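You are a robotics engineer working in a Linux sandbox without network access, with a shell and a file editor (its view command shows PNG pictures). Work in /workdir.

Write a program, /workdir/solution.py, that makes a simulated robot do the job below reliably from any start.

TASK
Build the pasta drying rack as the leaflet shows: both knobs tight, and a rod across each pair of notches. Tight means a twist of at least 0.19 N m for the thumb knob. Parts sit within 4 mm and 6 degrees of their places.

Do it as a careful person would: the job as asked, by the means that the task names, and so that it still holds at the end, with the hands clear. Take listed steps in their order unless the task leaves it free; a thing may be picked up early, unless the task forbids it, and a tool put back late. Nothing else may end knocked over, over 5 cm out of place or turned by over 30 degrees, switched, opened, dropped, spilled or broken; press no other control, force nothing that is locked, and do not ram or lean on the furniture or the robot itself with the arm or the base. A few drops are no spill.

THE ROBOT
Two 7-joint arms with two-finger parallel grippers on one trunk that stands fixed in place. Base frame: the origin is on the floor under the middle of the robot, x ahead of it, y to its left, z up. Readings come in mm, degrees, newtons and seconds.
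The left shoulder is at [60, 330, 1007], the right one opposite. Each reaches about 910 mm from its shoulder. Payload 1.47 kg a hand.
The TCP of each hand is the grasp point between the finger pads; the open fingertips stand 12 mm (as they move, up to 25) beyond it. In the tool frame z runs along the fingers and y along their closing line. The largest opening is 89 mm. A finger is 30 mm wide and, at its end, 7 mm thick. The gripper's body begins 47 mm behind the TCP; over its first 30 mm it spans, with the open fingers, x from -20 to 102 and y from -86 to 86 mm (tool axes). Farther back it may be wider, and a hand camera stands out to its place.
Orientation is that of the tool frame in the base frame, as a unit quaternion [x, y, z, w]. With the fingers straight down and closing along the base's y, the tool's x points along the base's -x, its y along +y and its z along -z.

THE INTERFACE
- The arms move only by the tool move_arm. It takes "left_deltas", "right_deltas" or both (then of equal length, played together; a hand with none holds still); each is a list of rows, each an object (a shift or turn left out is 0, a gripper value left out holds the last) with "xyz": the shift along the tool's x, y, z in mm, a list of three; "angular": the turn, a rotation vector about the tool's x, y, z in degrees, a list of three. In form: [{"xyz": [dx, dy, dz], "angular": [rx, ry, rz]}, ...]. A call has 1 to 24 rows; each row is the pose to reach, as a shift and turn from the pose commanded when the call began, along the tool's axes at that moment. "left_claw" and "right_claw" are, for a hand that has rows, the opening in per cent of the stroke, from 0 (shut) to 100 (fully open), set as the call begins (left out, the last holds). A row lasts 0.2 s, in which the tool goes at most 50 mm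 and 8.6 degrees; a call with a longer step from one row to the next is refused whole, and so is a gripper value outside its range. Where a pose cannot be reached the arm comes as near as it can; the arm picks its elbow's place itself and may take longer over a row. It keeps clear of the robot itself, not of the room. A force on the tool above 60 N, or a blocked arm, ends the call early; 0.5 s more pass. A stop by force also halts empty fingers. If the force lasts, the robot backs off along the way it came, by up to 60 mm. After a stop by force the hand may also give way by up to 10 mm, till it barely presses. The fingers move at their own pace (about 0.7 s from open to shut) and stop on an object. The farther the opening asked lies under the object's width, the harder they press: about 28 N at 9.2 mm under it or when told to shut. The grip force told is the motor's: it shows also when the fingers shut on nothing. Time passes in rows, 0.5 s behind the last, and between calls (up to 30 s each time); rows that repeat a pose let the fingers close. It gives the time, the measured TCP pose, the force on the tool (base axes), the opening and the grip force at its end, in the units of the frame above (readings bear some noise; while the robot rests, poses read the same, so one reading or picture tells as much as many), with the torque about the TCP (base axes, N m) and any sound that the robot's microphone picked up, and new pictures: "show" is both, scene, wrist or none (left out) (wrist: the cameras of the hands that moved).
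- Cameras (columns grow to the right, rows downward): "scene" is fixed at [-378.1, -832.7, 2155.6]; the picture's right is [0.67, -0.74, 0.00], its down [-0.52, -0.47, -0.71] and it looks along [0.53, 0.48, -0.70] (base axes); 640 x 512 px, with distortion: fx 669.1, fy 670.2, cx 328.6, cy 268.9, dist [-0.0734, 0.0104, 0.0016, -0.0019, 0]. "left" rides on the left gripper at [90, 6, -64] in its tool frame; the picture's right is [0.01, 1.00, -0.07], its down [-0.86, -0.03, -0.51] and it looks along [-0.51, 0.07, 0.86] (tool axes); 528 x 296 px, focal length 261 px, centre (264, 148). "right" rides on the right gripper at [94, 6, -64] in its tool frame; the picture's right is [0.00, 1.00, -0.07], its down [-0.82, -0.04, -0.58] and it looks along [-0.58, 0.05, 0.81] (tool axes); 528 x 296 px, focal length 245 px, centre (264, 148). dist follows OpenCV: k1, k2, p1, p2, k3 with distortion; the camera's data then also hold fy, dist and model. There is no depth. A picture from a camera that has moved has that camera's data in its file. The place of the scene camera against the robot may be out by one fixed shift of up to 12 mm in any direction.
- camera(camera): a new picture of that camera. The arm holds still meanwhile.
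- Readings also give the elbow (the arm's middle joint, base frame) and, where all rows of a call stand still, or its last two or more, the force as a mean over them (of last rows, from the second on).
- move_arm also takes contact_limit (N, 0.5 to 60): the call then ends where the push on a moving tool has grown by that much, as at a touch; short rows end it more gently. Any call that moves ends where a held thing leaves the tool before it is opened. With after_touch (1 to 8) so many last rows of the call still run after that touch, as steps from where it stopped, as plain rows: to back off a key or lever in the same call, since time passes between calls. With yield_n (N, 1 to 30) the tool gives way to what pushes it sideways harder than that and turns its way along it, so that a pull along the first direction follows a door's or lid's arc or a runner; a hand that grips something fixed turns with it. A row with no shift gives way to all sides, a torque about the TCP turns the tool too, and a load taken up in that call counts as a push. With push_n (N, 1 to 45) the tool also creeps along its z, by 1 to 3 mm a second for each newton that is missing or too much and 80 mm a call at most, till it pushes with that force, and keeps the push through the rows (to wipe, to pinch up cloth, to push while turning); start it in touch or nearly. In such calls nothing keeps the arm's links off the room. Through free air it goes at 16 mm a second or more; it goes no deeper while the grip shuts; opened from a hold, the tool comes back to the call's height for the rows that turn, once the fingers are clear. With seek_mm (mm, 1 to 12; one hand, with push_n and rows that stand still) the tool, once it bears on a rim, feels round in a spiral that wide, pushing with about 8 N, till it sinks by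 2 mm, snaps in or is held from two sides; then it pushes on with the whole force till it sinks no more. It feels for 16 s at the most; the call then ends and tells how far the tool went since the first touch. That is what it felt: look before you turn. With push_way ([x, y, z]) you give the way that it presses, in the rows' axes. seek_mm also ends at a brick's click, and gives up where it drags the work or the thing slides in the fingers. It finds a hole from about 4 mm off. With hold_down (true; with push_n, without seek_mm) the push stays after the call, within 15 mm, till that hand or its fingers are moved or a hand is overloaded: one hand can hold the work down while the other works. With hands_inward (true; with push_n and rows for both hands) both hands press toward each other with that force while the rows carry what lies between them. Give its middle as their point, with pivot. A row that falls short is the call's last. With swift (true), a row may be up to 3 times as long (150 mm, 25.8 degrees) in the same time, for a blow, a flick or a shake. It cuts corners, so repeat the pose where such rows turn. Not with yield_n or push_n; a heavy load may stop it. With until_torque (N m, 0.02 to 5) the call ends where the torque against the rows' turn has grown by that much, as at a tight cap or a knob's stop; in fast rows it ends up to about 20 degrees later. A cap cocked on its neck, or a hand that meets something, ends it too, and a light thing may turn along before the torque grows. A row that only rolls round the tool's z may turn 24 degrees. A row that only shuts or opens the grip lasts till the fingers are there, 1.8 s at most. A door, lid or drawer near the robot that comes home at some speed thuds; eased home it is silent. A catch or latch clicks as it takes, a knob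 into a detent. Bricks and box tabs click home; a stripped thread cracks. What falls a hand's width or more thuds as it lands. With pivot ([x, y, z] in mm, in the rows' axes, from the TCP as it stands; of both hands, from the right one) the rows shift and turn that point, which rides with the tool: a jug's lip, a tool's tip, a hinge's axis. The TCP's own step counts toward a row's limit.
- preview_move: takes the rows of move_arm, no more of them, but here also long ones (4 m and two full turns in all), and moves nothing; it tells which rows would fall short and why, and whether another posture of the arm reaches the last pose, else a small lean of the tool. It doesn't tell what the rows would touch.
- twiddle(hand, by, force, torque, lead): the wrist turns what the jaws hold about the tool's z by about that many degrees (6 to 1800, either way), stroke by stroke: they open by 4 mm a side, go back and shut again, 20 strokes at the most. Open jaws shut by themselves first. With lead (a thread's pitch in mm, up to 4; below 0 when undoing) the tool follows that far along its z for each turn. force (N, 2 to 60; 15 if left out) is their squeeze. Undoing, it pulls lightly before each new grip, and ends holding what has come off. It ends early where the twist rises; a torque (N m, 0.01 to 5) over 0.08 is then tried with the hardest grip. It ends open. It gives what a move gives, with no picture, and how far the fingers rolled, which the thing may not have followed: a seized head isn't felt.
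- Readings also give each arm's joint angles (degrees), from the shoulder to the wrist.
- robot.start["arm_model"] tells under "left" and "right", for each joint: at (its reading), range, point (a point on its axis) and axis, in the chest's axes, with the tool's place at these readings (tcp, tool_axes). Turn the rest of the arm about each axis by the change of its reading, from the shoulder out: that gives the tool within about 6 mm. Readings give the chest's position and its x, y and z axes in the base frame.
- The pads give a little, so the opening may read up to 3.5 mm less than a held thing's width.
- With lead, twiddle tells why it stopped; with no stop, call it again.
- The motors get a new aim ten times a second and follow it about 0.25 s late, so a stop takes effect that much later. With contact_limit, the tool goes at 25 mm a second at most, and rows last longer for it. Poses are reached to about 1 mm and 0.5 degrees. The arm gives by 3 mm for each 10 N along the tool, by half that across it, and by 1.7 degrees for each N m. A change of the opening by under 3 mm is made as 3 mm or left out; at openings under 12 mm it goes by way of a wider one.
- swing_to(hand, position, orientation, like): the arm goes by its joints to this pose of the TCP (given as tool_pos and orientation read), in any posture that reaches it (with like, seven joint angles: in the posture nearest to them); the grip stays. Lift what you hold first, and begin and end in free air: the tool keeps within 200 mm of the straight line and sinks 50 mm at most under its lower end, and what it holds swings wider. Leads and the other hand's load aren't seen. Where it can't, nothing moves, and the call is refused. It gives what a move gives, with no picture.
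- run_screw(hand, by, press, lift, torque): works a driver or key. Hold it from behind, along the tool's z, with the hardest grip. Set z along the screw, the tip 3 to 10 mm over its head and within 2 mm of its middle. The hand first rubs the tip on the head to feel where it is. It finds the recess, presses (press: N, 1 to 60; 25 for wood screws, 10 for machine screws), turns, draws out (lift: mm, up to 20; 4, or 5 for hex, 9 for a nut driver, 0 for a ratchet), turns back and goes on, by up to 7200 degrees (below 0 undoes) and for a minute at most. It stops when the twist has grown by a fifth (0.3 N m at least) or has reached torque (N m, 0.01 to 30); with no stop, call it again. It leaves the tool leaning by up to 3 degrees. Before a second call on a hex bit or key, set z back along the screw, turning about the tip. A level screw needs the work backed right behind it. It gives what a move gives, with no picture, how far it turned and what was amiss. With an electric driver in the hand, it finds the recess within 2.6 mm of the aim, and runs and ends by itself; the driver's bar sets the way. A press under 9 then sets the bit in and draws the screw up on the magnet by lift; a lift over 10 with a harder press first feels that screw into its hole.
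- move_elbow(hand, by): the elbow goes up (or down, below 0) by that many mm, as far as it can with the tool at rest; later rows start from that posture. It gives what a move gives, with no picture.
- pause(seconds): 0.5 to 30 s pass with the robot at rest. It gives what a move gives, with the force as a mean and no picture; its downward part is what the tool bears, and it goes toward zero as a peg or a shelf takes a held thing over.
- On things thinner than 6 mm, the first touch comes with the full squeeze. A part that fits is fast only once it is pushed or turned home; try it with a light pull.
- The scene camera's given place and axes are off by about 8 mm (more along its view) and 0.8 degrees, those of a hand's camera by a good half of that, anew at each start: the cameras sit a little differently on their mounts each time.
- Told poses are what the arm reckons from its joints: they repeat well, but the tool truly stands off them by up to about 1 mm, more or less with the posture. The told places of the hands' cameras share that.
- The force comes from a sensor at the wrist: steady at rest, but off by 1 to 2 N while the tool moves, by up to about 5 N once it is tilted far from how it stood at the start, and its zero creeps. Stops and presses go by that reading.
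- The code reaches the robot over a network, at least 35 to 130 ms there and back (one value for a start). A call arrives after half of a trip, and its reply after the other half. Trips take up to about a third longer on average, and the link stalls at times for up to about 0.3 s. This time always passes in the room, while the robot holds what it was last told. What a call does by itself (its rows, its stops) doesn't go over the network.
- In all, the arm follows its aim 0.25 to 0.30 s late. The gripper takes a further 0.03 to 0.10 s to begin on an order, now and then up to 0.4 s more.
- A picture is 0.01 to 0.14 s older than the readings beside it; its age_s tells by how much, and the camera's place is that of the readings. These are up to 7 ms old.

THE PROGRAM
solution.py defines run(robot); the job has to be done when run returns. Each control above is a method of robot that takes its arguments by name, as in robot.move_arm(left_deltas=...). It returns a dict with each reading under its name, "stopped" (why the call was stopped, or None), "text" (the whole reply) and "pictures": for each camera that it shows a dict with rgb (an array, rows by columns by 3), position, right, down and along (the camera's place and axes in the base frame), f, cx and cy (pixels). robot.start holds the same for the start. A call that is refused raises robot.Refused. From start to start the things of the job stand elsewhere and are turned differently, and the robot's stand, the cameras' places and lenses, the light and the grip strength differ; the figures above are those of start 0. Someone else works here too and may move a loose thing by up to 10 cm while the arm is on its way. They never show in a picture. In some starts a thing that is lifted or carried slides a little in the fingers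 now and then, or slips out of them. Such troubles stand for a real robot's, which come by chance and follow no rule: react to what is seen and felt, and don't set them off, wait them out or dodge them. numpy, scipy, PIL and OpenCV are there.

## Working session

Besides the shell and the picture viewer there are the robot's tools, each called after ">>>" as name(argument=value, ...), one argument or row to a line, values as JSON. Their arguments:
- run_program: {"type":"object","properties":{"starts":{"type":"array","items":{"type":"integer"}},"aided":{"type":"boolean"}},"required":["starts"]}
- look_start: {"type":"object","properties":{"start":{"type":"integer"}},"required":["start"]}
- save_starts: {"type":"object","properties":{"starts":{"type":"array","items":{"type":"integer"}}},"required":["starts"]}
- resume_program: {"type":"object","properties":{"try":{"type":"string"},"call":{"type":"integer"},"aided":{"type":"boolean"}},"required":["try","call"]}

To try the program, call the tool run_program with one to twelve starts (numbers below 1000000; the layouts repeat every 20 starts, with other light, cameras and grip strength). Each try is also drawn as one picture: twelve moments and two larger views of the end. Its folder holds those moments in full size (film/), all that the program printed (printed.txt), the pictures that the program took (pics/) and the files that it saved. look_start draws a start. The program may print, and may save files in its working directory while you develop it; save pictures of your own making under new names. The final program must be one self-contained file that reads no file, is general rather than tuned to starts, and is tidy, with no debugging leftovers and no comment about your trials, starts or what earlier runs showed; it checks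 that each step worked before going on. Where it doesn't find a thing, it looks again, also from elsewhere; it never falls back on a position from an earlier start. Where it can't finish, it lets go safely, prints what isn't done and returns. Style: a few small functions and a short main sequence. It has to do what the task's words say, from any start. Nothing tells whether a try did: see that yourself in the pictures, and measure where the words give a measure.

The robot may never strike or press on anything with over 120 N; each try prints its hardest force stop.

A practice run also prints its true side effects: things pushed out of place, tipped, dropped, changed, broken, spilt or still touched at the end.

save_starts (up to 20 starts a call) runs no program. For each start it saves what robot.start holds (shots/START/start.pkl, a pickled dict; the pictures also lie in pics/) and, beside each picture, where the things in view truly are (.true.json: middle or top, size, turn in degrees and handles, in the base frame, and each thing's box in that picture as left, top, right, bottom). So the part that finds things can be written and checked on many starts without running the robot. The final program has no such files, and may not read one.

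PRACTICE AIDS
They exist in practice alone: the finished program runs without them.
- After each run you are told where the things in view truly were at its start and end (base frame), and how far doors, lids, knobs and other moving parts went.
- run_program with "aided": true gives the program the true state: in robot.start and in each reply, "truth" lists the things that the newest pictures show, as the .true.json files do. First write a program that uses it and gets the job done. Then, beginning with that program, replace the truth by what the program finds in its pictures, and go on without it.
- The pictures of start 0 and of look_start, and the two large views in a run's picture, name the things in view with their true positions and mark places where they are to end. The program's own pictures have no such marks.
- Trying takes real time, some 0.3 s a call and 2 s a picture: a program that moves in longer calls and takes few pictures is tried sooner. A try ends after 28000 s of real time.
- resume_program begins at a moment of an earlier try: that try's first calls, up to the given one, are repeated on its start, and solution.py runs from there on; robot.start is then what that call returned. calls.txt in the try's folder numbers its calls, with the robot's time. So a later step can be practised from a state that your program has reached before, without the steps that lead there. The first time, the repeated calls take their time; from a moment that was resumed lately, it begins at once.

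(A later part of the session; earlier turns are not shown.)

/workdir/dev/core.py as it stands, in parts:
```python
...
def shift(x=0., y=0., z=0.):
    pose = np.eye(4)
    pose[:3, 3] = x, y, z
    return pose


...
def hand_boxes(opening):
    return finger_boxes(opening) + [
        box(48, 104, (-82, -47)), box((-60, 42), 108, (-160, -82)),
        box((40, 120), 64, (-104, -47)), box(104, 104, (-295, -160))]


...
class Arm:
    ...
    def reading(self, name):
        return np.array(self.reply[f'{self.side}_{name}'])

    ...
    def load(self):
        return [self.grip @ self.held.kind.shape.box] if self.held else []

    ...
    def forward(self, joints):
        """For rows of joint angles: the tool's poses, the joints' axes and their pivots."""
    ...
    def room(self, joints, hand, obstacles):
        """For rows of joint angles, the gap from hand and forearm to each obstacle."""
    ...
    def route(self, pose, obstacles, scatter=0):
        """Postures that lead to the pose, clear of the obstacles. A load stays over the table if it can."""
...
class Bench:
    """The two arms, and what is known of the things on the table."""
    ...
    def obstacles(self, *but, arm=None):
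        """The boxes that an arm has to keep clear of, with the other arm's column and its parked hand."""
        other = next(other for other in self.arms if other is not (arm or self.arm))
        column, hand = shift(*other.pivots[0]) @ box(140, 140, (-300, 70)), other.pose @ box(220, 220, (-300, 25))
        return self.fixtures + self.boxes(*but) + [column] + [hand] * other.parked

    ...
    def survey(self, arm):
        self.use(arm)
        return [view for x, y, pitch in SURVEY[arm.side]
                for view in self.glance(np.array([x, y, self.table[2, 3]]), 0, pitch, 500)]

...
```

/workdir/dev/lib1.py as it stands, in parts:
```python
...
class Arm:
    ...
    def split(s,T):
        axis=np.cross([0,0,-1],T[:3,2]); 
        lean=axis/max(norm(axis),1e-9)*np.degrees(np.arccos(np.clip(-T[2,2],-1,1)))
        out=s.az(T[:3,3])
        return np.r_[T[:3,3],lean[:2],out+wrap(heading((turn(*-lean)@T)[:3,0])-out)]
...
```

>>> run_program(
  starts=[310,311,312,313,314,315,316,317,318,319],
)

```text
start 310: the program ran to its end; ended at 1202 s after 521 calls; force stops 0; side effects: none; picture: runs/046_start310/film.png
truly, at the start (base frame, mm): green marble base middle [474.0, 38.0, 745.0], turned 3.0 degrees; rack post middle [549.0, 437.0, 835.0], turned -94.0 degrees; notched crossbar middle [371.0, 381.0, 750.0], turned -93.0 degrees; rack post middle [543.0, 324.0, 835.0], turned -93.0 degrees; notched crossbar middle [426.0, 378.0, 750.0], turned -93.0 degrees; drying rod middle [319.0, -296.0, 754.0], turned -173.0 degrees; drying rod middle [361.0, -291.0, 754.0], turned -173.0 degrees; drying rod middle [404.0, -286.0, 754.0], turned -173.0 degrees; drying rod middle [446.0, -281.0, 754.0], turned -173.0 degrees;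 drying rod middle [486.0, -277.0, 754.0], turned 7.0 degrees; drying rod middle [529.0, -272.0, 754.0], turned 7.0 degrees; thumb knob middle [545.0, 224.0, 741.0], turned -157.0 degrees; thumb knob middle [577.0, 295.0, 749.0], turned 24.0 degrees; purple drying mat middle [424.0, -284.0, 742.0], turned -83.0 degrees; blue drying mat middle [465.0, 375.0, 743.0], turned -93.0 degrees; pasta rack leaflet middle [747.0, 172.0, 865.0], turned -92.0 degrees
truly, at the end (base frame, mm): green marble base middle [474.0, 37.0, 745.0], turned 2.0 degrees; rack post middle [388.0, 33.0, 837.0], turned -178.0 degrees; notched crossbar middle [388.0, 34.0, 913.0], turned 92.0 degrees; rack post middle [559.0, 41.0, 837.0], turned -88.0 degrees; notched crossbar middle [560.0, 41.0, 913.0], turned 92.0 degrees; drying rod middle [472.0, 72.0, 917.0], turned -88.0 degrees; drying rod middle [477.0, -57.0, 917.0], turned -87.0 degrees; drying rod middle [471.0, 102.0, 917.0], turned -87.0 degrees; drying rod middle [477.0, -27.0, 917.0], turned -88.0 degrees; drying rod middle [475.0, 4.0, 917.0], turned 93.0 degrees; thumb knob middle [388.0, 33.0, 933.0], turned 80.0 degrees; thumb knob middle [560.0, 41.0, 933.0], turned 137.0 degrees; blue drying mat middle [465.0, 375.0, 743.0], turned -93.0 degrees
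The rack is built.

start 311: the program ran to its end; ended at 1227 s after 535 calls; force stops 0; side effects: none; picture: runs/046_start311/film.png
truly, at the start (base frame, mm): green marble base middle [432.0, 37.0, 753.0], turned -87.0 degrees; rack post middle [463.0, 423.0, 844.0], turned 94.0 degrees; notched crossbar middle [292.0, 343.0, 758.0], turned -86.0 degrees; rack post middle [472.0, 309.0, 844.0], turned -86.0 degrees; notched crossbar middle [347.0, 347.0, 758.0], turned -86.0 degrees; drying rod middle [354.0, -349.0, 765.0], turned 13.0 degrees; drying rod middle [396.0, -339.0, 765.0], turned 13.0 degrees; drying rod middle [437.0, -329.0, 765.0], turned 13.0 degrees; drying rod middle [479.0, -319.0, 765.0], turned 13.0 degrees; drying rod middle [522.0, -309.0, 765.0], turned -167.0 degrees; drying rod middle [563.0, -299.0, 765.0], turned -167.0 degrees; thumb knob middle [504.0, 350.0, 757.0], turned -126.0 degrees; thumb knob middle [456.0, 252.0, 757.0], turned -45.0 degrees; purple drying mat middle [459.0, -324.0, 751.0], turned -77.0 degrees; pasta rack leaflet middle [709.0, 142.0, 877.0], turned -82.0 degrees; blue drying mat middle [387.0, 350.0, 751.0], turned -86.0 degrees
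truly, at the end (base frame, mm): green marble base middle [432.0, 37.0, 753.0], turned -88.0 degrees; rack post middle [429.0, 123.0, 846.0], turned 92.0 degrees; notched crossbar middle [429.0, 123.0, 922.0], turned 1.0 degrees; rack post middle [434.0, -49.0, 846.0], turned -176.0 degrees; notched crossbar middle [434.0, -49.0, 922.0], turned 1.0 degrees; drying rod middle [466.0, 38.0, 926.0], turned -178.0 degrees; drying rod middle [337.0, 35.0, 926.0], turned -178.0 degrees; drying rod middle [367.0, 36.0, 926.0], turned -178.0 degrees; drying rod middle [398.0, 37.0, 926.0], turned -178.0 degrees; drying rod middle [496.0, 38.0, 926.0], turned 2.0 degrees; drying rod middle [527.0, 39.0, 926.0], turned 2.0 degrees; thumb knob middle [434.0, -49.0, 942.0], turned 144.0 degrees; thumb knob middle [429.0, 123.0, 942.0], turned -51.0 degrees; blue drying mat middle [387.0, 350.0, 751.0], turned -85.0 degrees; purple drying mat middle [459.0, -324.0, 751.0], turned -77.0 degrees
The rack is built.

start 312: the program ran to its end; ended at 1185 s after 525 calls; force stops 0; side effects: none; picture: runs/046_start312/film.png
truly, at the start (base frame, mm): green marble base middle [485.0, 137.0, 754.0], turned -100.0 degrees; rack post middle [479.0, 532.0, 854.0], turned 96.0 degrees; notched crossbar middle [294.0, 438.0, 759.0], turned -84.0 degrees; rack post middle [493.0, 407.0, 854.0], turned -84.0 degrees; notched crossbar middle [355.0, 445.0, 759.0], turned -84.0 degrees; drying rod middle [390.0, -206.0, 763.0], turned -2.0 degrees; drying rod middle [431.0, -207.0, 763.0], turned 178.0 degrees; drying rod middle [468.0, -209.0, 763.0], turned -2.0 degrees; drying rod middle [507.0, -210.0, 763.0], turned -2.0 degrees; drying rod middle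 [545.0, -211.0, 763.0], turned -2.0 degrees; drying rod middle [584.0, -212.0, 763.0], turned -2.0 degrees; thumb knob middle [534.0, 359.0, 758.0], turned -75.0 degrees; thumb knob middle [432.0, 331.0, 758.0], turned -17.0 degrees; purple drying mat middle [488.0, -209.0, 750.0], turned -92.0 degrees; blue drying mat middle [399.0, 449.0, 752.0], turned -84.0 degrees; pasta rack leaflet middle [718.0, 177.0, 874.0], turned -85.0 degrees
truly, at the end (base frame, mm): green marble base middle [485.0, 137.0, 754.0], turned -100.0 degrees; rack post middle [502.0, 231.0, 856.0], turned 80.0 degrees; notched crossbar middle [502.0, 231.0, 939.0], turned 170.0 degrees; rack post middle [469.0, 44.0, 856.0], turned -100.0 degrees; notched crossbar middle [469.0, 43.0, 939.0], turned 170.0 degrees; drying rod middle [416.0, 149.0, 945.0], turned -10.0 degrees; drying rod middle [449.0, 144.0, 945.0], turned 170.0 degrees; drying rod middle [383.0, 155.0, 945.0], turned -10.0 degrees; drying rod middle [523.0, 131.0, 945.0], turned 170.0 degrees; drying rod middle [556.0, 125.0, 945.0], turned -10.0 degrees; drying rod middle [589.0, 120.0, 945.0], turned -10.0 degrees; thumb knob middle [469.0, 44.0, 961.0], turned -169.0 degrees; thumb knob middle [502.0, 231.0, 961.0], turned 47.0 degrees; blue drying mat middle [399.0, 449.0, 752.0], turned -84.0 degrees
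Setback: a crossbar did not come up.
The rack is built.

start 313: the program crashed; ended at 4 s after 2 calls; force stops 0; side effects: none; picture: runs/046_start313/film.png
truly, at the start (base frame, mm): green marble base middle [382.0, 111.0, 757.0], turned 82.0 degrees; rack post middle [478.0, 490.0, 859.0], turned 90.0 degrees; notched crossbar middle [280.0, 413.0, 762.0], turned -90.0 degrees; rack post middle [479.0, 361.0, 859.0], turned -90.0 degrees; notched crossbar middle [342.0, 414.0, 762.0], turned -90.0 degrees; drying rod middle [305.0, -169.0, 766.0], turned 0.0 degrees; drying rod middle [348.0, -169.0, 766.0], turned 0.0 degrees; drying rod middle [391.0, -168.0, 766.0], turned 0.0 degrees; drying rod middle [433.0, -168.0, 766.0], turned 0.0 degrees; drying rod middle [478.0, -168.0, 766.0], turned -180.0 degrees; drying rod middle [521.0, -168.0, 766.0], turned -180.0 degrees; thumb knob middle [414.0, 515.0, 761.0], turned -3.0 degrees; thumb knob middle [252.0, 459.0, 761.0], turned 173.0 degrees; blue drying mat middle [387.0, 414.0, 754.0], turned -90.0 degrees; pasta rack leaflet middle [681.0, 142.0, 876.0], turned -90.0 degrees; purple drying mat middle [413.0, -168.0, 752.0], turned -90.0 degrees
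truly, at the end (base frame, mm): green marble base middle [382.0, 111.0, 757.0], turned 82.0 degrees; rack post middle [478.0, 490.0, 859.0], turned 90.0 degrees; notched crossbar middle [280.0, 413.0, 762.0], turned -90.0 degrees; rack post middle [479.0, 361.0, 859.0], turned -90.0 degrees; notched crossbar middle [342.0, 414.0, 762.0], turned -90.0 degrees; drying rod middle [305.0, -169.0, 766.0], turned 0.0 degrees; drying rod middle [348.0, -169.0, 766.0], turned 0.0 degrees; drying rod middle [391.0, -168.0, 766.0], turned 0.0 degrees; drying rod middle [433.0, -168.0, 766.0], turned 0.0 degrees; drying rod middle [478.0, -168.0, 766.0], turned -180.0 degrees; drying rod middle [521.0, -168.0, 766.0], turned -180.0 degrees; thumb knob middle [414.0, 515.0, 761.0], turned -3.0 degrees; thumb knob middle [252.0, 459.0, 761.0], turned 173.0 degrees; blue drying mat middle [387.0, 414.0, 754.0], turned -90.0 degrees; pasta rack leaflet middle [681.0, 142.0, 876.0], turned -90.0 degrees
Traceback (most recent call last):
  File "solution.py", line 1393, in run
    built = persist(bench, explore) and persist(bench, mount, POST)
            ~~~~~~~^^^^^^^^^^^^^^^^
  File "solution.py", line 1381, in persist
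    if step(bench, *details):
       ~~~~^^^^^^^^^^^^^^^^^
  File "solution.py", line 1023, in explore
    views, base = first_look(bench, left)
                  ~~~~~~~~~~^^^^^^^^^^^^^
  File "solution.py", line 1005, in first_look
    arm.camera.grey = np.median([view.image[:200] for view in views], (0, 1, 2))
                      ~~~~~~~~~^^^^^^^^^^^^^^^^^^^^^^^^^^^^^^^^^^^^^^^^^^^^^^^^^
numpy.exceptions.AxisError: axis 1 is out of bounds for array of dimension 1

start 314: the program ran to its end; ended at 1144 s after 502 calls; force stops 0; side effects: none; picture: runs/046_start314/film.png
truly, at the start (base frame, mm): green marble base middle [597.0, -21.0, 754.0], turned 55.0 degrees; rack post middle [612.0, 332.0, 842.0], turned 91.0 degrees; notched crossbar middle [442.0, 265.0, 758.0], turned -89.0 degrees; rack post middle [613.0, 221.0, 842.0], turned -89.0 degrees; notched crossbar middle [495.0, 266.0, 758.0], turned -89.0 degrees; drying rod middle [496.0, -353.0, 764.0], turned -165.0 degrees; drying rod middle [533.0, -343.0, 764.0], turned -165.0 degrees; drying rod middle [569.0, -333.0, 764.0], turned -165.0 degrees; drying rod middle [606.0, -323.0, 764.0], turned -165.0 degrees; drying rod middle [641.0, -314.0, 764.0], turned 15.0 degrees; drying rod middle [677.0, -303.0, 764.0], turned 15.0 degrees; thumb knob middle [688.0, 224.0, 750.0], turned 97.0 degrees; thumb knob middle [541.0, 352.0, 757.0], turned -11.0 degrees; purple drying mat middle [587.0, -328.0, 751.0], turned -75.0 degrees; blue drying mat middle [534.0, 266.0, 752.0], turned -89.0 degrees
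truly, at the end (base frame, mm): green marble base middle [597.0, -21.0, 754.0], turned 55.0 degrees; rack post middle [645.0, 48.0, 844.0], turned 55.0 degrees; notched crossbar middle [645.0, 48.0, 917.0], turned 146.0 degrees; rack post middle [550.0, -90.0, 844.0], turned -125.0 degrees; notched crossbar middle [550.0, -90.0, 917.0], turned 145.0 degrees; drying rod middle [624.0, -41.0, 921.0], turned -35.0 degrees; drying rod middle [522.0, 31.0, 921.0], turned -35.0 degrees; drying rod middle [649.0, -58.0, 921.0], turned -35.0 degrees; drying rod middle [546.0, 15.0, 921.0], turned -35.0 degrees; drying rod middle [570.0, -2.0, 921.0], turned 145.0 degrees; drying rod middle [673.0, -74.0, 921.0], turned 145.0 degrees; thumb knob middle [645.0, 48.0, 936.0], turned 50.0 degrees; thumb knob middle [550.0, -90.0, 936.0], turned -131.0 degrees
The rack is built.

start 315: the program ran to its end; ended at 1326 s after 545 calls; force stops 0; side effects: none; picture: runs/046_start315/film.png
truly, at the start (base frame, mm): green marble base middle [389.0, 90.0, 764.0], turned -175.0 degrees; rack post middle [464.0, 501.0, 861.0], turned 94.0 degrees; notched crossbar middle [247.0, 439.0, 769.0], turned -92.0 degrees; rack post middle [465.0, 379.0, 861.0], turned -90.0 degrees; notched crossbar middle [336.0, 429.0, 769.0], turned -90.0 degrees; drying rod middle [315.0, -182.0, 775.0], turned -5.0 degrees; drying rod middle [353.0, -185.0, 775.0], turned -5.0 degrees; drying rod middle [391.0, -189.0, 775.0], turned 175.0 degrees; drying rod middle [429.0, -192.0, 775.0], turned 175.0 degrees; drying rod middle [467.0, -196.0, 775.0], turned 175.0 degrees; drying rod middle [505.0, -199.0, 775.0], turned 175.0 degrees; thumb knob middle [508.0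, 458.0, 768.0], turned 146.0 degrees; thumb knob middle [469.0, 287.0, 760.0], turned 132.0 degrees; purple drying mat middle [410.0, -191.0, 761.0], turned -95.0 degrees; pasta rack leaflet middle [656.0, 211.0, 888.0], turned -92.0 degrees; blue drying mat middle [378.0, 429.0, 762.0], turned -90.0 degrees
truly, at the end (base frame, mm): green marble base middle [389.0, 90.0, 764.0], turned -175.0 degrees; rack post middle [298.0, 83.0, 863.0], turned 5.0 degrees; notched crossbar middle [298.0, 82.0, 943.0], turned -85.0 degrees; rack post middle [480.0, 99.0, 863.0], turned -84.0 degrees; notched crossbar middle [480.0, 98.0, 943.0], turned 95.0 degrees; drying rod middle [382.0, 159.0, 948.0], turned -85.0 degrees; drying rod middle [379.0, 191.0, 948.0], turned -85.0 degrees; drying rod middle [393.0, 54.0, 948.0], turned 95.0 degrees; drying rod middle [394.0, 21.0, 948.0], turned 95.0 degrees; drying rod middle [398.0, -10.0, 948.0], turned 95.0 degrees; drying rod middle [385.0, 127.0, 948.0], turned -85.0 degrees; thumb knob middle [480.0, 99.0, 964.0], turned -164.0 degrees; thumb knob middle [298.0, 83.0, 964.0], turned 37.0 degrees; blue drying mat middle [378.0, 429.0, 762.0], turned -90.0 degrees
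The rack is built.

start 316: the program ran to its end; ended at 1291 s after 618 calls; force stops 0; side effects: none; picture: runs/046_start316/film.png
truly, at the start (base frame, mm): green marble base middle [423.0, -15.0, 751.0], turned -17.0 degrees; rack post middle [502.0, 322.0, 851.0], turned -2.0 degrees; notched crossbar middle [308.0, 253.0, 757.0], turned -91.0 degrees; rack post middle [500.0, 198.0, 851.0], turned -91.0 degrees; notched crossbar middle [368.0, 252.0, 757.0], turned -91.0 degrees; drying rod middle [322.0, -369.0, 760.0], turned 15.0 degrees; drying rod middle [359.0, -360.0, 760.0], turned 15.0 degrees; drying rod middle [396.0, -350.0, 760.0], turned 15.0 degrees; drying rod middle [432.0, -340.0, 760.0], turned 15.0 degrees; drying rod middle [471.0, -330.0, 760.0], turned -165.0 degrees; drying rod middle [507.0, -320.0, 760.0], turned -165.0 degrees; thumb knob middle [451.0, 342.0, 756.0], turned 10.0 degrees; thumb knob middle [532.0, 133.0, 756.0], turned -8.0 degrees; purple drying mat middle [415.0, -345.0, 747.0], turned -75.0 degrees; blue drying mat middle [412.0, 251.0, 749.0], turned -91.0 degrees; pasta rack leaflet middle [701.0, -86.0, 868.0], turned -96.0 degrees
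truly, at the end (base frame, mm): green marble base middle [423.0, -15.0, 751.0], turned -17.0 degrees; rack post middle [334.0, 13.0, 853.0], turned -17.0 degrees; notched crossbar middle [334.0, 13.0, 936.0], turned -108.0 degrees; rack post middle [513.0, -43.0, 853.0], turned -107.0 degrees; notched crossbar middle [513.0, -43.0, 936.0], turned 72.0 degrees; drying rod middle [435.0, 21.0, 941.0], turned 73.0 degrees; drying rod middle [392.0, -114.0, 941.0], turned 73.0 degrees; drying rod middle [444.0, 53.0, 941.0], turned 73.0 degrees; drying rod middle [403.0, -83.0, 941.0], turned 72.0 degrees; drying rod middle [454.0, 85.0, 941.0], turned -107.0 degrees; drying rod middle [413.0, -50.0, 941.0], turned -107.0 degrees; thumb knob middle [514.0, -43.0, 958.0], turned 155.0 degrees; thumb knob middle [334.0, 13.0, 958.0], turned 70.0 degrees; purple drying mat middle [413.0, -346.0, 747.0], turned -75.0 degrees
Setback: a rod does not go in.
The rack is built.

start 317: the program ran to its end; ended at 1279 s after 563 calls; force stops 0; side effects: none; picture: runs/046_start317/film.png
truly, at the start (base frame, mm): green marble base middle [510.0, 23.0, 751.0], turned -58.0 degrees; rack post middle [640.0, 388.0, 846.0], turned -17.0 degrees; notched crossbar middle [445.0, 364.0, 756.0], turned -104.0 degrees; rack post middle [612.0, 272.0, 846.0], turned -104.0 degrees; notched crossbar middle [501.0, 350.0, 756.0], turned -104.0 degrees; drying rod middle [406.0, -299.0, 761.0], turned 158.0 degrees; drying rod middle [440.0, -314.0, 761.0], turned 158.0 degrees; drying rod middle [473.0, -327.0, 761.0], turned -22.0 degrees; drying rod middle [507.0, -341.0, 761.0], turned -22.0 degrees; drying rod middle [542.0, -356.0, 761.0], turned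 -22.0 degrees; drying rod middle [576.0, -370.0, 761.0], turned -22.0 degrees; thumb knob middle [578.0, 247.0, 755.0], turned -94.0 degrees; thumb knob middle [681.0, 377.0, 755.0], turned -32.0 degrees; purple drying mat middle [491.0, -335.0, 748.0], turned -112.0 degrees; blue drying mat middle [541.0, 341.0, 749.0], turned -104.0 degrees
truly, at the end (base frame, mm): green marble base middle [510.0, 23.0, 751.0], turned -58.0 degrees; rack post middle [462.0, 99.0, 848.0], turned -58.0 degrees; notched crossbar middle [462.0, 99.0, 927.0], turned -149.0 degrees; rack post middle [557.0, -53.0, 848.0], turned -148.0 degrees; notched crossbar middle [557.0, -53.0, 927.0], turned -149.0 degrees; drying rod middle [479.0, 5.0, 931.0], turned -148.0 degrees; drying rod middle [594.0, 75.0, 931.0], turned -148.0 degrees; drying rod middle [453.0, -12.0, 931.0], turned 32.0 degrees; drying rod middle [567.0, 58.0, 931.0], turned 32.0 degrees; drying rod middle [426.0, -29.0, 931.0], turned 32.0 degrees; drying rod middle [540.0, 42.0, 931.0], turned 32.0 degrees; thumb knob middle [462.0, 99.0, 947.0], turned -127.0 degrees; thumb knob middle [557.0, -53.0, 947.0], turned -7.0 degrees
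The rack is built.

start 318: the program ran to its end; ended at 1264 s after 554 calls; force stops 0; side effects: none; picture: runs/046_start318/film.png
truly, at the start (base frame, mm): green marble base middle [491.0, -37.0, 758.0], turned -83.0 degrees; rack post middle [568.0, 354.0, 856.0], turned -180.0 degrees; notched crossbar middle [373.0, 296.0, 763.0], turned -94.0 degrees; rack post middle [558.0, 231.0, 856.0], turned -94.0 degrees; notched crossbar middle [432.0, 292.0, 763.0], turned -94.0 degrees; drying rod middle [329.0, -362.0, 768.0], turned -178.0 degrees; drying rod middle [367.0, -361.0, 768.0], turned -178.0 degrees; drying rod middle [404.0, -360.0, 768.0], turned -178.0 degrees; drying rod middle [442.0, -359.0, 768.0], turned -178.0 degrees; drying rod middle [479.0, -357.0, 768.0], turned 2.0 degrees; drying rod middle [517.0, -356.0, 768.0], turned 2.0 degrees; thumb knob middle [510.0, 205.0, 762.0], turned -81.0 degrees; thumb knob middle [581.0, 156.0, 762.0], turned -88.0 degrees; blue drying mat middle [475.0, 289.0, 756.0], turned -94.0 degrees; purple drying mat middle [423.0, -359.0, 754.0], turned -88.0 degrees; pasta rack leaflet middle [752.0, 25.0, 884.0], turned -86.0 degrees
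truly, at the end (base frame, mm): green marble base middle [491.0, -37.0, 758.0], turned -83.0 degrees; rack post middle [480.0, 55.0, 858.0], turned -172.0 degrees; notched crossbar middle [480.0, 56.0, 939.0], turned -174.0 degrees; rack post middle [503.0, -129.0, 858.0], turned -173.0 degrees; notched crossbar middle [503.0, -128.0, 939.0], turned -174.0 degrees; drying rod middle [528.0, -32.0, 944.0], turned 7.0 degrees; drying rod middle [389.0, -50.0, 944.0], turned 7.0 degrees; drying rod middle [560.0, -29.0, 944.0], turned 7.0 degrees; drying rod middle [422.0, -45.0, 944.0], turned 7.0 degrees; drying rod middle [455.0, -40.0, 944.0], turned -173.0 degrees; drying rod middle [593.0, -26.0, 944.0], turned -173.0 degrees; thumb knob middle [503.0, -129.0, 961.0], turned 128.0 degrees; thumb knob middle [480.0, 55.0, 961.0], turned 126.0 degrees; purple drying mat middle [422.0, -359.0, 754.0], turned -88.0 degrees
The rack is built.

start 319: the program ran to its end; ended at 1181 s after 519 calls; force stops 0; side effects: none; picture: runs/046_start319/film.png
truly, at the start (base frame, mm): green marble base middle [511.0, 31.0, 756.0], turned 5.0 degrees; rack post middle [581.0, 403.0, 854.0], turned 88.0 degrees; notched crossbar middle [390.0, 338.0, 762.0], turned -92.0 degrees; rack post middle [577.0, 281.0, 854.0], turned -92.0 degrees; notched crossbar middle [449.0, 336.0, 762.0], turned -92.0 degrees; drying rod middle [389.0, -235.0, 765.0], turned 5.0 degrees; drying rod middle [428.0, -232.0, 765.0], turned -175.0 degrees; drying rod middle [466.0, -228.0, 765.0], turned -175.0 degrees; drying rod middle [503.0, -224.0, 765.0], turned -175.0 degrees; drying rod middle [540.0, -221.0, 765.0], turned 5.0 degrees; drying rod middle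 [579.0, -217.0, 765.0], turned -175.0 degrees; thumb knob middle [595.0, 223.0, 761.0], turned -77.0 degrees; thumb knob middle [496.0, 189.0, 752.0], turned 166.0 degrees; purple drying mat middle [484.0, -226.0, 752.0], turned -85.0 degrees; blue drying mat middle [492.0, 335.0, 754.0], turned -92.0 degrees
truly, at the end (base frame, mm): green marble base middle [511.0, 31.0, 756.0], turned 5.0 degrees; rack post middle [419.0, 23.0, 856.0], turned 6.0 degrees; notched crossbar middle [418.0, 23.0, 937.0], turned 95.0 degrees; rack post middle [603.0, 38.0, 856.0], turned -85.0 degrees; notched crossbar middle [603.0, 38.0, 937.0], turned 94.0 degrees; drying rod middle [508.0, 67.0, 943.0], turned 95.0 degrees; drying rod middle [519.0, -71.0, 942.0], turned -86.0 degrees; drying rod middle [505.0, 99.0, 943.0], turned -85.0 degrees; drying rod middle [503.0, 132.0, 943.0], turned -85.0 degrees; drying rod middle [514.0, -7.0, 942.0], turned 95.0 degrees; drying rod middle [517.0, -39.0, 942.0], turned -86.0 degrees; thumb knob middle [603.0, 38.0, 959.0], turned 105.0 degrees; thumb knob middle [418.0, 23.0, 959.0], turned -126.0 degrees
The rack is built.
```

```bash
cd /workdir && cat runs/046_start313/calls.txt | cut -c1-400 | head -20; wc -l runs/046_start313/calls.txt; ls runs/046_start313
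```

```text
1 1.9 s swing_to
2 3.9 s swing_to
2 runs/046_start313/calls.txt
calls.txt
film
film.png
pics
printed.txt
solution.py
```

>>> save_starts(
  starts=[313],
)

```text
shots/313: start.pkl, pics/000_scene.true.json, pics/000_right.true.json, pics/000_left.true.json
```

```bash
cd /workdir/dev && python3 - <<'E'
import pickle,numpy as np,core as M
np.set_printoptions(precision=1,suppress=True,linewidth=200)
s=pickle.load(open('../shots/313/start.pkl','rb'))
for k in s:
    if k not in('pictures','arm_model','text'): print(k,s[k])
class R:
    class Refused(Exception):pass
    start=s
    def swing_to(self,**k):
        print('swing',k['hand'],np.round(k['position']),np.round(k['like'])); raise self.Refused()
b=M.Bench(R())
for a in b.arms:
    print(a.side,a.parked,a.home[:3,3],a.room(a.reading('joint angles')[None],M.hand_boxes(a.opening),b.obstacles(arm=a)), a.route(a.home,b.obstacles(arm=a)))
E
```

```text
stopped None
t 0.0
left_tool_pos [514.6, 368.1, 1048.6]
left_orientation [0.001, 1.0, 0.0, 0.0]
left_ft_force [0.0, 0.0, 0.0]
left_torque [0.0, 0.0, 0.0]
left_gripper_width 88.7
left_grasp_force 0.1
left_joint angles [61.5, 71.3, -120.5, 102.5, 63.0, 113.6, 128.1]
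left_elbow [228.2, 115.0, 1126.2]
right_tool_pos [459.2, -56.2, 1111.2]
right_orientation [0.001, 1.0, 0.0, 0.0]
right_ft_force [0.0, 0.0, 0.0]
right_torque [0.0, 0.0, 0.0]
right_gripper_width 88.7
right_grasp_force 0.1
right_joint angles [28.3, 2.0, 6.3, 91.0, -0.2, 87.1, -145.4]
right_elbow [112.1, -295.0, 1298.0]
chest position [0.0, -0.1, 1007.1]
chest axes [[1.0, -0.0004, 0.0], [0.0004, 1.0, 0.0], [0.0, 0.0, 1.0]]
left False [ 280.   461.9 1127.1] [[ 16.6 325.2]] None
right False [ 280.  -462.1 1127.1] [[ 78.6 277.5]] [[  28.3    2.     6.3   91.    -0.2   87.1 -145.4]
 [ -31.   -41.     0.   125.3    0.    95.7  -31. ]]
```

View /workdir/runs/046_start313/film.png

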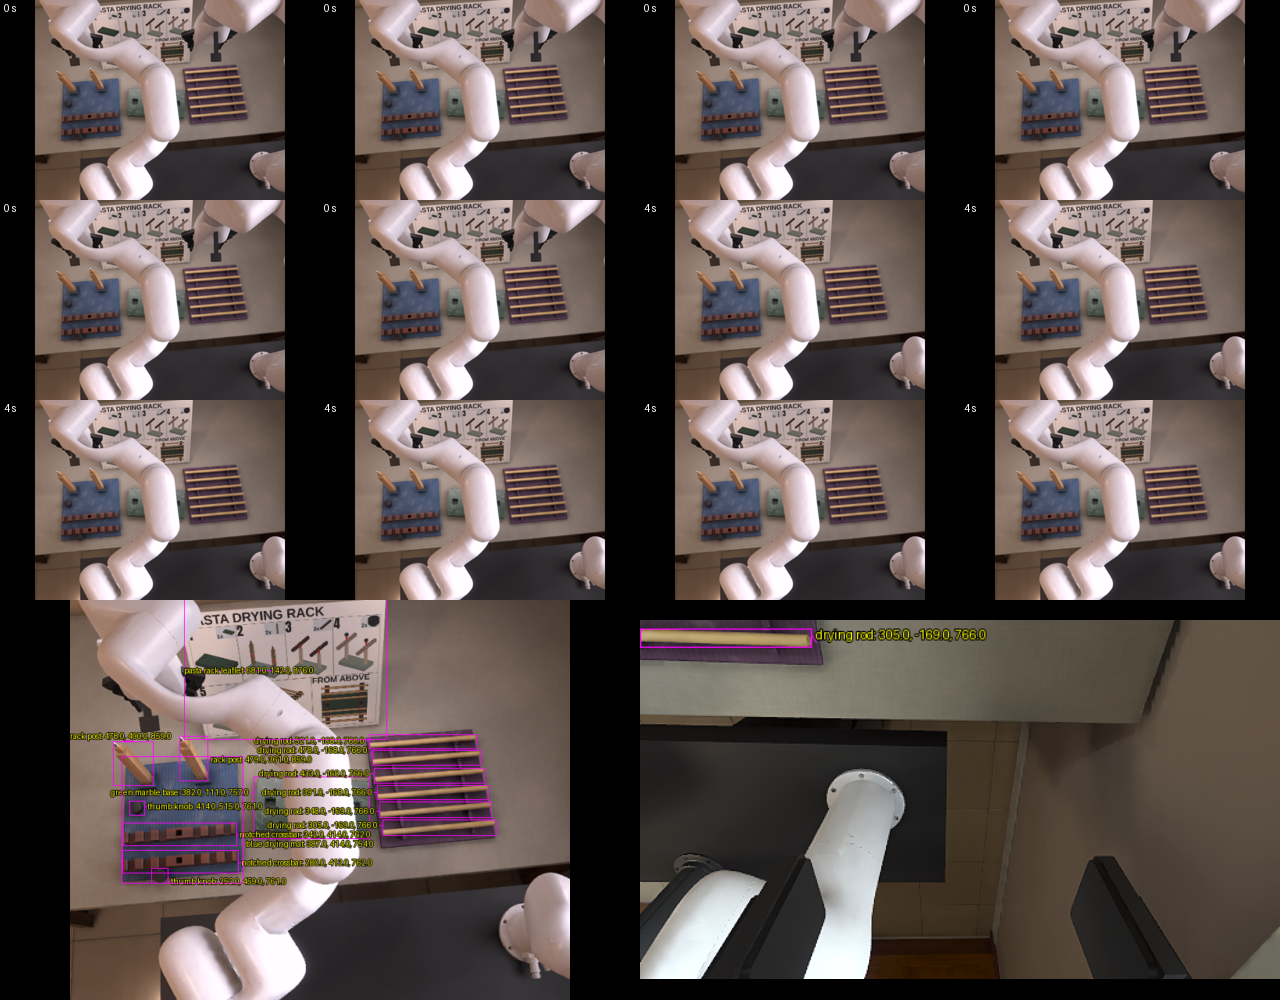

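```bash
cd /workdir/dev && cat > t62.py <<'E'
import pickle,numpy as np,core as M,glob,sys
np.set_printoptions(precision=0,suppress=True,linewidth=200)
rows=[]
for p in glob.glob('../shots/*/start.pkl'):
    s=pickle.load(open(p,'rb')); n=int(p.split('/')[2])
    for side in('left','right'):
        rows.append((n,side,np.array(s[side+'_joint angles']),np.array(s[side+'_tool_pos']),np.array(s[side+'_elbow']),s[side+'_orientation']))
print(len(rows))
for side in('left','right'):
    for k in (2,3,4):
        a=np.array([r[k] for r in rows if r[1]==side]); print(side,a.min(0),a.max(0))
for r in sorted(rows,key=lambda r:r[4][2])[:int(sys.argv[1])]: print(*r)
E
python3 t62.py 10; ls ../shots | wc -l; du -sh ../shots; df -h /workdir | tail -1
```

```text
122
left [ -66.  -50. -120.   85.  -45.   68. -165.] [ 94.  71.  51. 129.  63. 114. 157.]
left [ 275.   71. 1001.] [ 515.  668. 1119.]
left [ -16.  115. 1126.] [ 228.  538. 1304.]
right [ -48.  -50.  -61.   77.  -37.   69. -155.] [ 97.  33.  70. 128.   2. 100. 142.]
right [ 360. -572.  998.] [ 613.  -17. 1117.]
right [  21. -533. 1224.] [ 217. -284. 1305.]
313 left [  62.   71. -120.  102.   63.  114.  128.] [ 515.  368. 1049.] [ 228.  115. 1126.] [0.001, 1.0, 0.0, 0.0]
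32 left [  93.  -50.  -69.  115.  -45.   89. -144.] [ 494.  340. 1011.] [ 120.  538. 1211.] [-0.001, 1.0, 0.001, 0.001]
16 right [  83.  -50.  -43.  120.  -32.  100. -133.] [ 378. -269. 1100.] [  72. -533. 1224.] [-0.001, 1.0, -0.001, 0.0]
36 right [  82.  -45.  -59.  121.  -37.   87. -145.] [ 450. -322. 1030.] [  77. -523. 1233.] [0.0, 1.0, 0.0, 0.001]
93 left [  82.  -47.  -42.  117.  -30.  101. -135.] [ 378.  266. 1116.] [  69.  522. 1234.] [0.001, 1.0, 0.0, -0.001]
35 left [  89.  -46.  -52.  126.  -34.   87. -130.] [ 405.  224. 1033.] [  99.  517. 1235.] [0.001, 1.0, 0.0, 0.0]
148 left [  88.  -44.  -61.  123.  -38.   84. -140.] [ 455.  279. 1012.] [ 101.  516. 1236.] [0.001, 1.0, 0.0, 0.001]
38 right [  79.  -46.  -50.  118.  -33.   94. -144.] [ 423. -309. 1078.] [  65. -520. 1236.] [0.0, 1.0, 0.001, 0.0]
22 left [  64.  -46.  -36.  126.  -25.   94. -144.] [ 362.  289. 1085.] [   9.  508. 1240.] [0.0, 1.0, 0.0, 0.0]
5 right [ -45.   33.   70.   90.  -31.   79. -153.] [ 613. -259.  998.] [ 217. -418. 1244.] [0.0, 1.0, 0.0, 0.0]
61
169M	../shots
/dev/vda        252G   20G   63G  24% /
```

>>> save_starts(
  starts=[1000,1001,1002,1003,1004,1005,1006,1007,1008,1009,1010,1011,1012,1013,1014,1015,1016,1017,1018,1019],
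)

```text
shots/1000: start.pkl, pics/000_scene.true.json, pics/000_right.true.json, pics/000_left.true.json
shots/1001: start.pkl, pics/000_scene.true.json, pics/000_right.true.json, pics/000_left.true.json
shots/1002: start.pkl, pics/000_scene.true.json, pics/000_right.true.json, pics/000_left.true.json
shots/1003: start.pkl, pics/000_scene.true.json, pics/000_right.true.json, pics/000_left.true.json
shots/1004: start.pkl, pics/000_scene.true.json, pics/000_right.true.json, pics/000_left.true.json
shots/1005: start.pkl, pics/000_scene.true.json, pics/000_right.true.json, pics/000_left.true.json
shots/1006: start.pkl, pics/000_scene.true.json, pics/000_right.true.json, pics/000_left.true.json
shots/1007: start.pkl, pics/000_scene.true.json, pics/000_right.true.json, pics/000_left.true.json
shots/1008: start.pkl, pics/000_scene.true.json, pics/000_right.true.json, pics/000_left.true.json
shots/1009: start.pkl, pics/000_scene.true.json, pics/000_right.true.json, pics/000_left.true.json
shots/1010: start.pkl, pics/000_scene.true.json, pics/000_right.true.json, pics/000_left.true.json
shots/1011: start.pkl, pics/000_scene.true.json, pics/000_right.true.json, pics/000_left.true.json
shots/1012: start.pkl, pics/000_scene.true.json, pics/000_right.true.json, pics/000_left.true.json
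shots/1013: start.pkl, pics/000_scene.true.json, pics/000_right.true.json, pics/000_left.true.json
shots/1014: start.pkl, pics/000_scene.true.json, pics/000_right.true.json, pics/000_left.true.json
shots/1015: start.pkl, pics/000_scene.true.json, pics/000_right.true.json, pics/000_left.true.json
shots/1016: start.pkl, pics/000_scene.true.json, pics/000_right.true.json, pics/000_left.true.json
shots/1017: start.pkl, pics/000_scene.true.json, pics/000_right.true.json, pics/000_left.true.json
shots/1018: start.pkl, pics/000_scene.true.json, pics/000_right.true.json, pics/000_left.true.json
shots/1019: start.pkl, pics/000_scene.true.json, pics/000_right.true.json, pics/000_left.true.json
```

>>> save_starts(
  starts=[1033,1053,1073,1093,1113,1133,1153,1173,1193,1213,1035,1055,1075,1095,1115,1032,1052,1072,1092,1112],
)

```text
shots/1033: start.pkl, pics/000_scene.true.json, pics/000_right.true.json, pics/000_left.true.json
shots/1053: start.pkl, pics/000_scene.true.json, pics/000_right.true.json, pics/000_left.true.json
shots/1073: start.pkl, pics/000_scene.true.json, pics/000_right.true.json, pics/000_left.true.json
shots/1093: start.pkl, pics/000_scene.true.json, pics/000_right.true.json, pics/000_left.true.json
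shots/1113: start.pkl, pics/000_scene.true.json, pics/000_right.true.json, pics/000_left.true.json
shots/1133: start.pkl, pics/000_scene.true.json, pics/000_right.true.json, pics/000_left.true.json
shots/1153: start.pkl, pics/000_scene.true.json, pics/000_right.true.json, pics/000_left.true.json
shots/1173: start.pkl, pics/000_scene.true.json, pics/000_right.true.json, pics/000_left.true.json
shots/1193: start.pkl, pics/000_scene.true.json, pics/000_right.true.json, pics/000_left.true.json
shots/1213: start.pkl, pics/000_scene.true.json, pics/000_right.true.json, pics/000_left.true.json
shots/1035: start.pkl, pics/000_scene.true.json, pics/000_right.true.json, pics/000_left.true.json
shots/1055: start.pkl, pics/000_scene.true.json, pics/000_right.true.json, pics/000_left.true.json
shots/1075: start.pkl, pics/000_scene.true.json, pics/000_right.true.json, pics/000_left.true.json
shots/1095: start.pkl, pics/000_scene.true.json, pics/000_right.true.json, pics/000_left.true.json
shots/1115: start.pkl, pics/000_scene.true.json, pics/000_right.true.json, pics/000_left.true.json
shots/1032: start.pkl, pics/000_scene.true.json, pics/000_right.true.json, pics/000_left.true.json
shots/1052: start.pkl, pics/000_scene.true.json, pics/000_right.true.json, pics/000_left.true.json
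shots/1072: start.pkl, pics/000_scene.true.json, pics/000_right.true.json, pics/000_left.true.json
shots/1092: start.pkl, pics/000_scene.true.json, pics/000_right.true.json, pics/000_left.true.json
shots/1112: start.pkl, pics/000_scene.true.json, pics/000_right.true.json, pics/000_left.true.json
```

```bash
cd /workdir/dev && python3 t62.py 6 && cat > t63.py <<'E'
# the first surveys from each saved start, with a mock robot
import pickle,numpy as np,core as M,glob,sys,copy
from scipy.spatial.transform import Rotation
np.set_printoptions(precision=0,suppress=True,linewidth=200)
M.Arm.picture=lambda s:1
def trial(s):
    class R:
        class Refused(Exception):pass
        start=s; now=dict(s); n=0
        def swing_to(r,hand,position,orientation,like):
            r.now=dict(r.now); r.now.update({hand+'_tool_pos':position,hand+'_orientation':orientation,hand+'_joint angles':like}); r.n+=1; return r.now
    r=R(); b=M.Bench(r)
    try: return [len(b.survey(a)) for a in b.arms],r.n
    except M.Setback as e: return str(e)
if __name__=='__main__':
  for p in sorted(glob.glob('../shots/*/start.pkl'))[int(sys.argv[1])::2]:
    s=pickle.load(open(p,'rb')); t=trial(s)
    if t[0]!=[6,3]: print(p,t,s['left_joint angles'],s['left_tool_pos'],flush=True)
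E
export OMP_NUM_THREADS=1; time (python3 t63.py 0 > r1.txt 2>&1 & python3 t63.py 1 > r2.txt 2>&1; wait); cat r1.txt r2.txt
```

```text
202
left [ -70.  -53. -120.   85.  -45.   67. -165.] [ 94.  71.  57. 129.  63. 114. 168.]
left [275.  71. 996.] [ 515.  668. 1119.]
left [ -29.  115. 1126.] [ 228.  549. 1304.]
right [ -48.  -50.  -62.   77.  -37.   68. -155.] [ 97.  33.  70. 128.   2. 100. 142.]
right [ 350. -572.  995.] [ 613.  -16. 1117.]
right [  21. -533. 1224.] [ 217. -280. 1305.]
313 left [  62.   71. -120.  102.   63.  114.  128.] [ 515.  368. 1049.] [ 228.  115. 1126.] [0.001, 1.0, 0.0, 0.0]
1092 left [  90.  -53.  -60.  124.  -44.   90. -136.] [ 445.  295. 1010.] [ 108.  549. 1203.] [0.0, 1.0, 0.001, 0.0]
32 left [  93.  -50.  -69.  115.  -45.   89. -144.] [ 494.  340. 1011.] [ 120.  538. 1211.] [-0.001, 1.0, 0.001, 0.001]
1053 left [  86.  -49.  -60.  111.  -41.   96. -148.] [ 466.  360. 1070.] [  92.  535. 1221.] [0.001, 1.0, 0.0, -0.001]
1073 left [  88.  -48.  -62.  112.  -41.   94. -147.] [ 474.  351. 1058.] [ 100.  532. 1222.] [0.001, 1.0, 0.003, 0.0]
16 right [  83.  -50.  -43.  120.  -32.  100. -133.] [ 378. -269. 1100.] [  72. -533. 1224.] [-0.001, 1.0, -0.001, 0.0]
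../shots/313/start.pkl the left arm finds no clear way [61.5, 71.3, -120.5, 102.5, 63.0, 113.6, 128.1] [514.6, 368.1, 1048.6]
real	2m5.755s
user	2m29.439s
sys	0m0.634s
```

```bash
cd /workdir/dev && cat > t64.py <<'E'
import pickle,numpy as np,core as M,glob,sys
from scipy.spatial.transform import Rotation
np.set_printoptions(precision=0,suppress=True,linewidth=200)
rng=np.random.default_rng(int(sys.argv[1])); files=sorted(glob.glob('../shots/10*/start.pkl'))
def jac(a,q):
    T,ax,pv=a.forward(q[None]); T,ax,pv=T[0],ax[0],pv[0]
    J=np.r_[np.cross(ax,T[:3,3]-pv).T,200*ax.T]; Je=np.cross(ax,pv[3]-pv)[:,2]*(np.arange(7)<3)
    return T,J,Je,pv[3]
def ik(a,q,P,lim,n=80,up=0):
    for i in range(n):
        T,J,Je,e=jac(a,q)
        err=np.r_[P[:3,3]-T[:3,3],200*Rotation.from_matrix(P[:3,:3]@T[:3,:3].T).as_rotvec()]
        Ji=J.T@np.linalg.inv(J@J.T+20*np.eye(6)); d=Ji@err
        if up and i<n-5: d+=(np.eye(7)-Ji@J)@Je*up
        q=(q+np.degrees(d/max(1,4*abs(d).max()))).clip(*lim.T)
    return q,np.linalg.norm(err),e
k=0
while k<22:
    s=pickle.load(open(rng.choice(files),'rb'))
    class R: start=s
    b=M.Bench(R()); a=b.arms[rng.integers(2)]; lim=np.array(s['arm_model'][a.side]['range'],float)
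    if k==0: print(lim.tolist()); k=1
    P=a.pose; q,err,e=ik(a,rng.uniform(*lim.clip(-180,180).T),P,lim)
    if err>1 or e[2]<1040 or abs(q[2])<60 and q[5]>0 and abs(q[4])<90 and q[3]>0: continue
    k+=1; out=[]
    Q=M.shift(z=1150-P[2,3])@P
    q2,_,e2=ik(a,q,Q,lim); q3,_,e3=ik(a,q2,Q,lim,200,.001)
    for qq,PP in((q,P),(q2,Q),(q3,Q)):
        a.reply=dict(s); a.reply[a.side+'_joint angles']=qq; a.reply[a.side+'_tool_pos']=PP[:3,3]
        c=a.route(a.home,b.obstacles(arm=a)); out.append(0 if c is None else len(c))
    print(a.side[0],q,round(e[2]),round(e3[2]),q3,out,flush=True)
E
export OMP_NUM_THREADS=1; time (python3 t64.py 0 > r1.txt 2>&1 & python3 t64.py 1 > r2.txt 2>&1; wait); cat r1.txt r2.txt
```

```text
[[-175.0, 175.0], [-116.0, 118.0], [-175.0, 175.0], [-3.0, 181.0], [-175.0, 175.0], [-95.0, 178.0], [-175.0, 175.0]]
r [ 31.  37.   8.  53. 175. -90.  37.] 1209 1192 [ 19.  54. 104.  32.  97. -95.  58.] [2, 2, 2]
l [  89.   41.  -96.   88. -139.  -95.   -3.] 1231 1271 [  45.   17.  -15.   65. -175.  -95.   32.] [3, 2, 2]
l [ -84.   63.  115.  109.  -55.  102. -146.] 1162 1295 [-109.   16.  112.   91.  -14.   94. -175.] [0, 3, 3]
r [ 134.   23. -118.  115.   21.   77. -170.] 1286 1303 [ 175.    8. -151.   94.    4.   93. -156.] [3, 3, 3]
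l [ 117.   64. -123.  113.   52.  107.  170.] 1160 1231 [ 120.   47. -124.   97.   40.  109.  175.] [0, 3, 3]
r [ -89.   38.  128.  120.  -29.   86. -132.] 1257 1302 [-154.   17.  175.  104.   -1.   93. -159.] [0, 3, 3]
r [ 103.   64. -114.  104.   58.  104.  168.] 1155 1240 [ 102.   42. -110.   84.   41.  108.  175.] [0, 3, 3]
r [  85.   42.  -87.   81. -138.  -95.    4.] 1224 1246 [  44.   26.  -10.   51. -175.  -95.   36.] [3, 2, 2]
l [ 138.  -20. -119.   96.  162.  -75.   23.] 1274 1272 [ 175.  -17. -165.   65.  175.  -95.    9.] [3, 2, 2]
r [  49.   25.  -13.   68. -174.  -88.   38.] 1250 1199 [  56.   51. -100.   29. -101.  -95.   19.] [2, 2, 2]
r [-75. -60.  64. 108.  53. 102. 166.] 1173 1254 [-71. -38.  66.  90.  35. 104. 175.] [2, 2, 2]
l [ 155.  -14. -142.   95.  171.  -74.   14.] 1280 1272 [ 175.  -17. -165.   65.  175.  -95.    9.] [3, 2, 2]
r [ -40.   54.  121.  102.  -46.  106. -101.] 1202 1304 [-116.   10.  158.   96.   -4.   93. -137.] [0, 3, 3]
r [-107.  -43.   90.   83. -136.  -95.  -12.] 1220 1249 [-150.  -26.  170.   52. -175.  -95.   22.] [2, 2, 2]
r [ -4.  48.  78.  70. 134. -95.  63.] 1196 1196 [ 27.  51. 104.  13.  90. -95.  45.] [3, 2, 2]
l [-50.  35. 114. 100. 148. -95.  65.] 1260 1300 [-76.   5. 107.  88. 175. -93.  31.] [3, 2, 2]
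r [-156.    6. -175.  114.    1.   72. -151.] 1304 1303 [-156.    4. -175.   91.    0.   93. -151.] [3, 2, 2]
l [  70.  -24.  -72.  114.  -23.   75. -175.] 1282 1287 [  77.  -21.  -73.   90.  -21.   97. -175.] [2, 2, 2]
r [ -89.  -36.   88.   89. -144.  -92.   -0.] 1245 1276 [-134.  -16.  163.   67. -175.  -95.   31.] [2, 2, 2]
r [-111.  -32.  109.   83. -150.  -86.   -1.] 1247 1248 [-150.  -26.  170.   51. -175.  -95.   22.] [3, 2, 2]
l [ 131.   17. -140.  115.   11.   78.  168.] 1299 1304 [ 161.   11. -165.   98.    2.   93.  175.] [3, 3, 3]
[[-175.0, 175.0], [-116.0, 118.0], [-175.0, 175.0], [-3.0, 181.0], [-175.0, 175.0], [-95.0, 178.0], [-175.0, 175.0]]
r [ 124.   45. -125.  125.   35.   86.  166.] 1235 1281 [ 135.   30. -136.  104.   20.   97.  175.] [0, 3, 3]
r [ 114.  -46.  -63.  114.  -40.   91. -120.] 1227 1304 [  46.  -11.  -18.   98.   -3.   93. -152.] [2, 2, 2]
l [ 123.   38. -121.  114.   32.   88.  175.] 1253 1270 [ 120.   33. -123.   98.   28.  100.  175.] [0, 3, 3]
r [-57. -39.  64. 120.  35.  81. 175.] 1249 1268 [-62. -34.  60.  96.  29. 101. 175.] [2, 2, 2]
r [-120.  -28.  101.   82. -153.  -92.  -17.] 1262 1274 [-161.  -17.  164.   66. -175.  -95.    5.] [2, 2, 2]
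l [ 123.   13. -113.  117.   13.   69. -175.] 1297 1302 [ 145.    5. -133.   90.    3.   93. -167.] [3, 2, 3]
l [  82.   24. -108.  114.   24.   76.  147.] 1281 1302 [ 116.    5. -133.   90.    4.   93.  163.] [3, 3, 3]
l [  67.   22.  -62.   88. -161.  -81.    4.] 1270 1268 [  31.   19.  -14.   63. -175.  -95.   18.] [3, 2, 2]
l [130. -21. -79.  95. 159. -89.  52.] 1284 1297 [ 151.   -5. -118.   84.  175.  -94.   33.] [2, 2, 2]
r [-57.  11.  81.  94. 169. -84.  25.] 1293 1293 [-23.   7.  43.  80. 175. -95.  19.] [2, 2, 2]
l [ 117.  -44.  -65.  111.  -39.   90. -120.] 1235 1304 [  56.   -9.  -26.   95.   -4.   93. -150.] [2, 2, 2]
l [  75.   54.  -98.   93. -127.  -95.  -22.] 1187 1252 [  30.   25.  -11.   54. -175.  -95.   21.] [0, 2, 2]
l [  49.   19.  -34.   81. -170.  -83.   15.] 1271 1257 [  30.   23.  -12.   57. -175.  -95.   20.] [3, 2, 2]
l [  82.   81. -120.  110.   70.  114.  145.] 1078 1283 [ 102.   23. -107.   89.   22.   97.  175.] [0, 3, 3]
l [-108.  -20.  112.   94. -162.  -79.    1.] 1276 1277 [-148.  -15.  163.   68. -175.  -95.   16.] [3, 2, 2]
l [-100.   26.  129.  115.  -20.   83. -145.] 1285 1304 [-149.   12.  168.  100.   -2.   93. -160.] [3, 3, 3]
l [  43.   35.  -77.   81. -146.  -90.  -32.] 1241 1248 [   3.   26.  -11.   52. -175.  -95.   -6.] [3, 2, 2]
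r [-106.  -56.   85.   89. -124.  -95.  -18.] 1177 1205 [-139.  -49.   87.   28. -111.  -95.    5.] [2, 2, 2]
l [ 139.   27. -127.  116.   21.   82. -175.] 1283 1303 [ 175.   13. -156.   99.    5.   93. -161.] [0, 3, 3]
l [-57. -30.  64. 121.  28.  75. 175.] 1272 1282 [-62. -26.  60.  96.  23.  98. 175.] [2, 2, 2]
l [  36.   21.  -13.   76. -175.  -83.   23.] 1261 1228 [  30.   32.   -8.   41. -175.  -95.   24.] [3, 2, 2]
real	0m9.818s
user	0m18.640s
sys	0m0.371s
```

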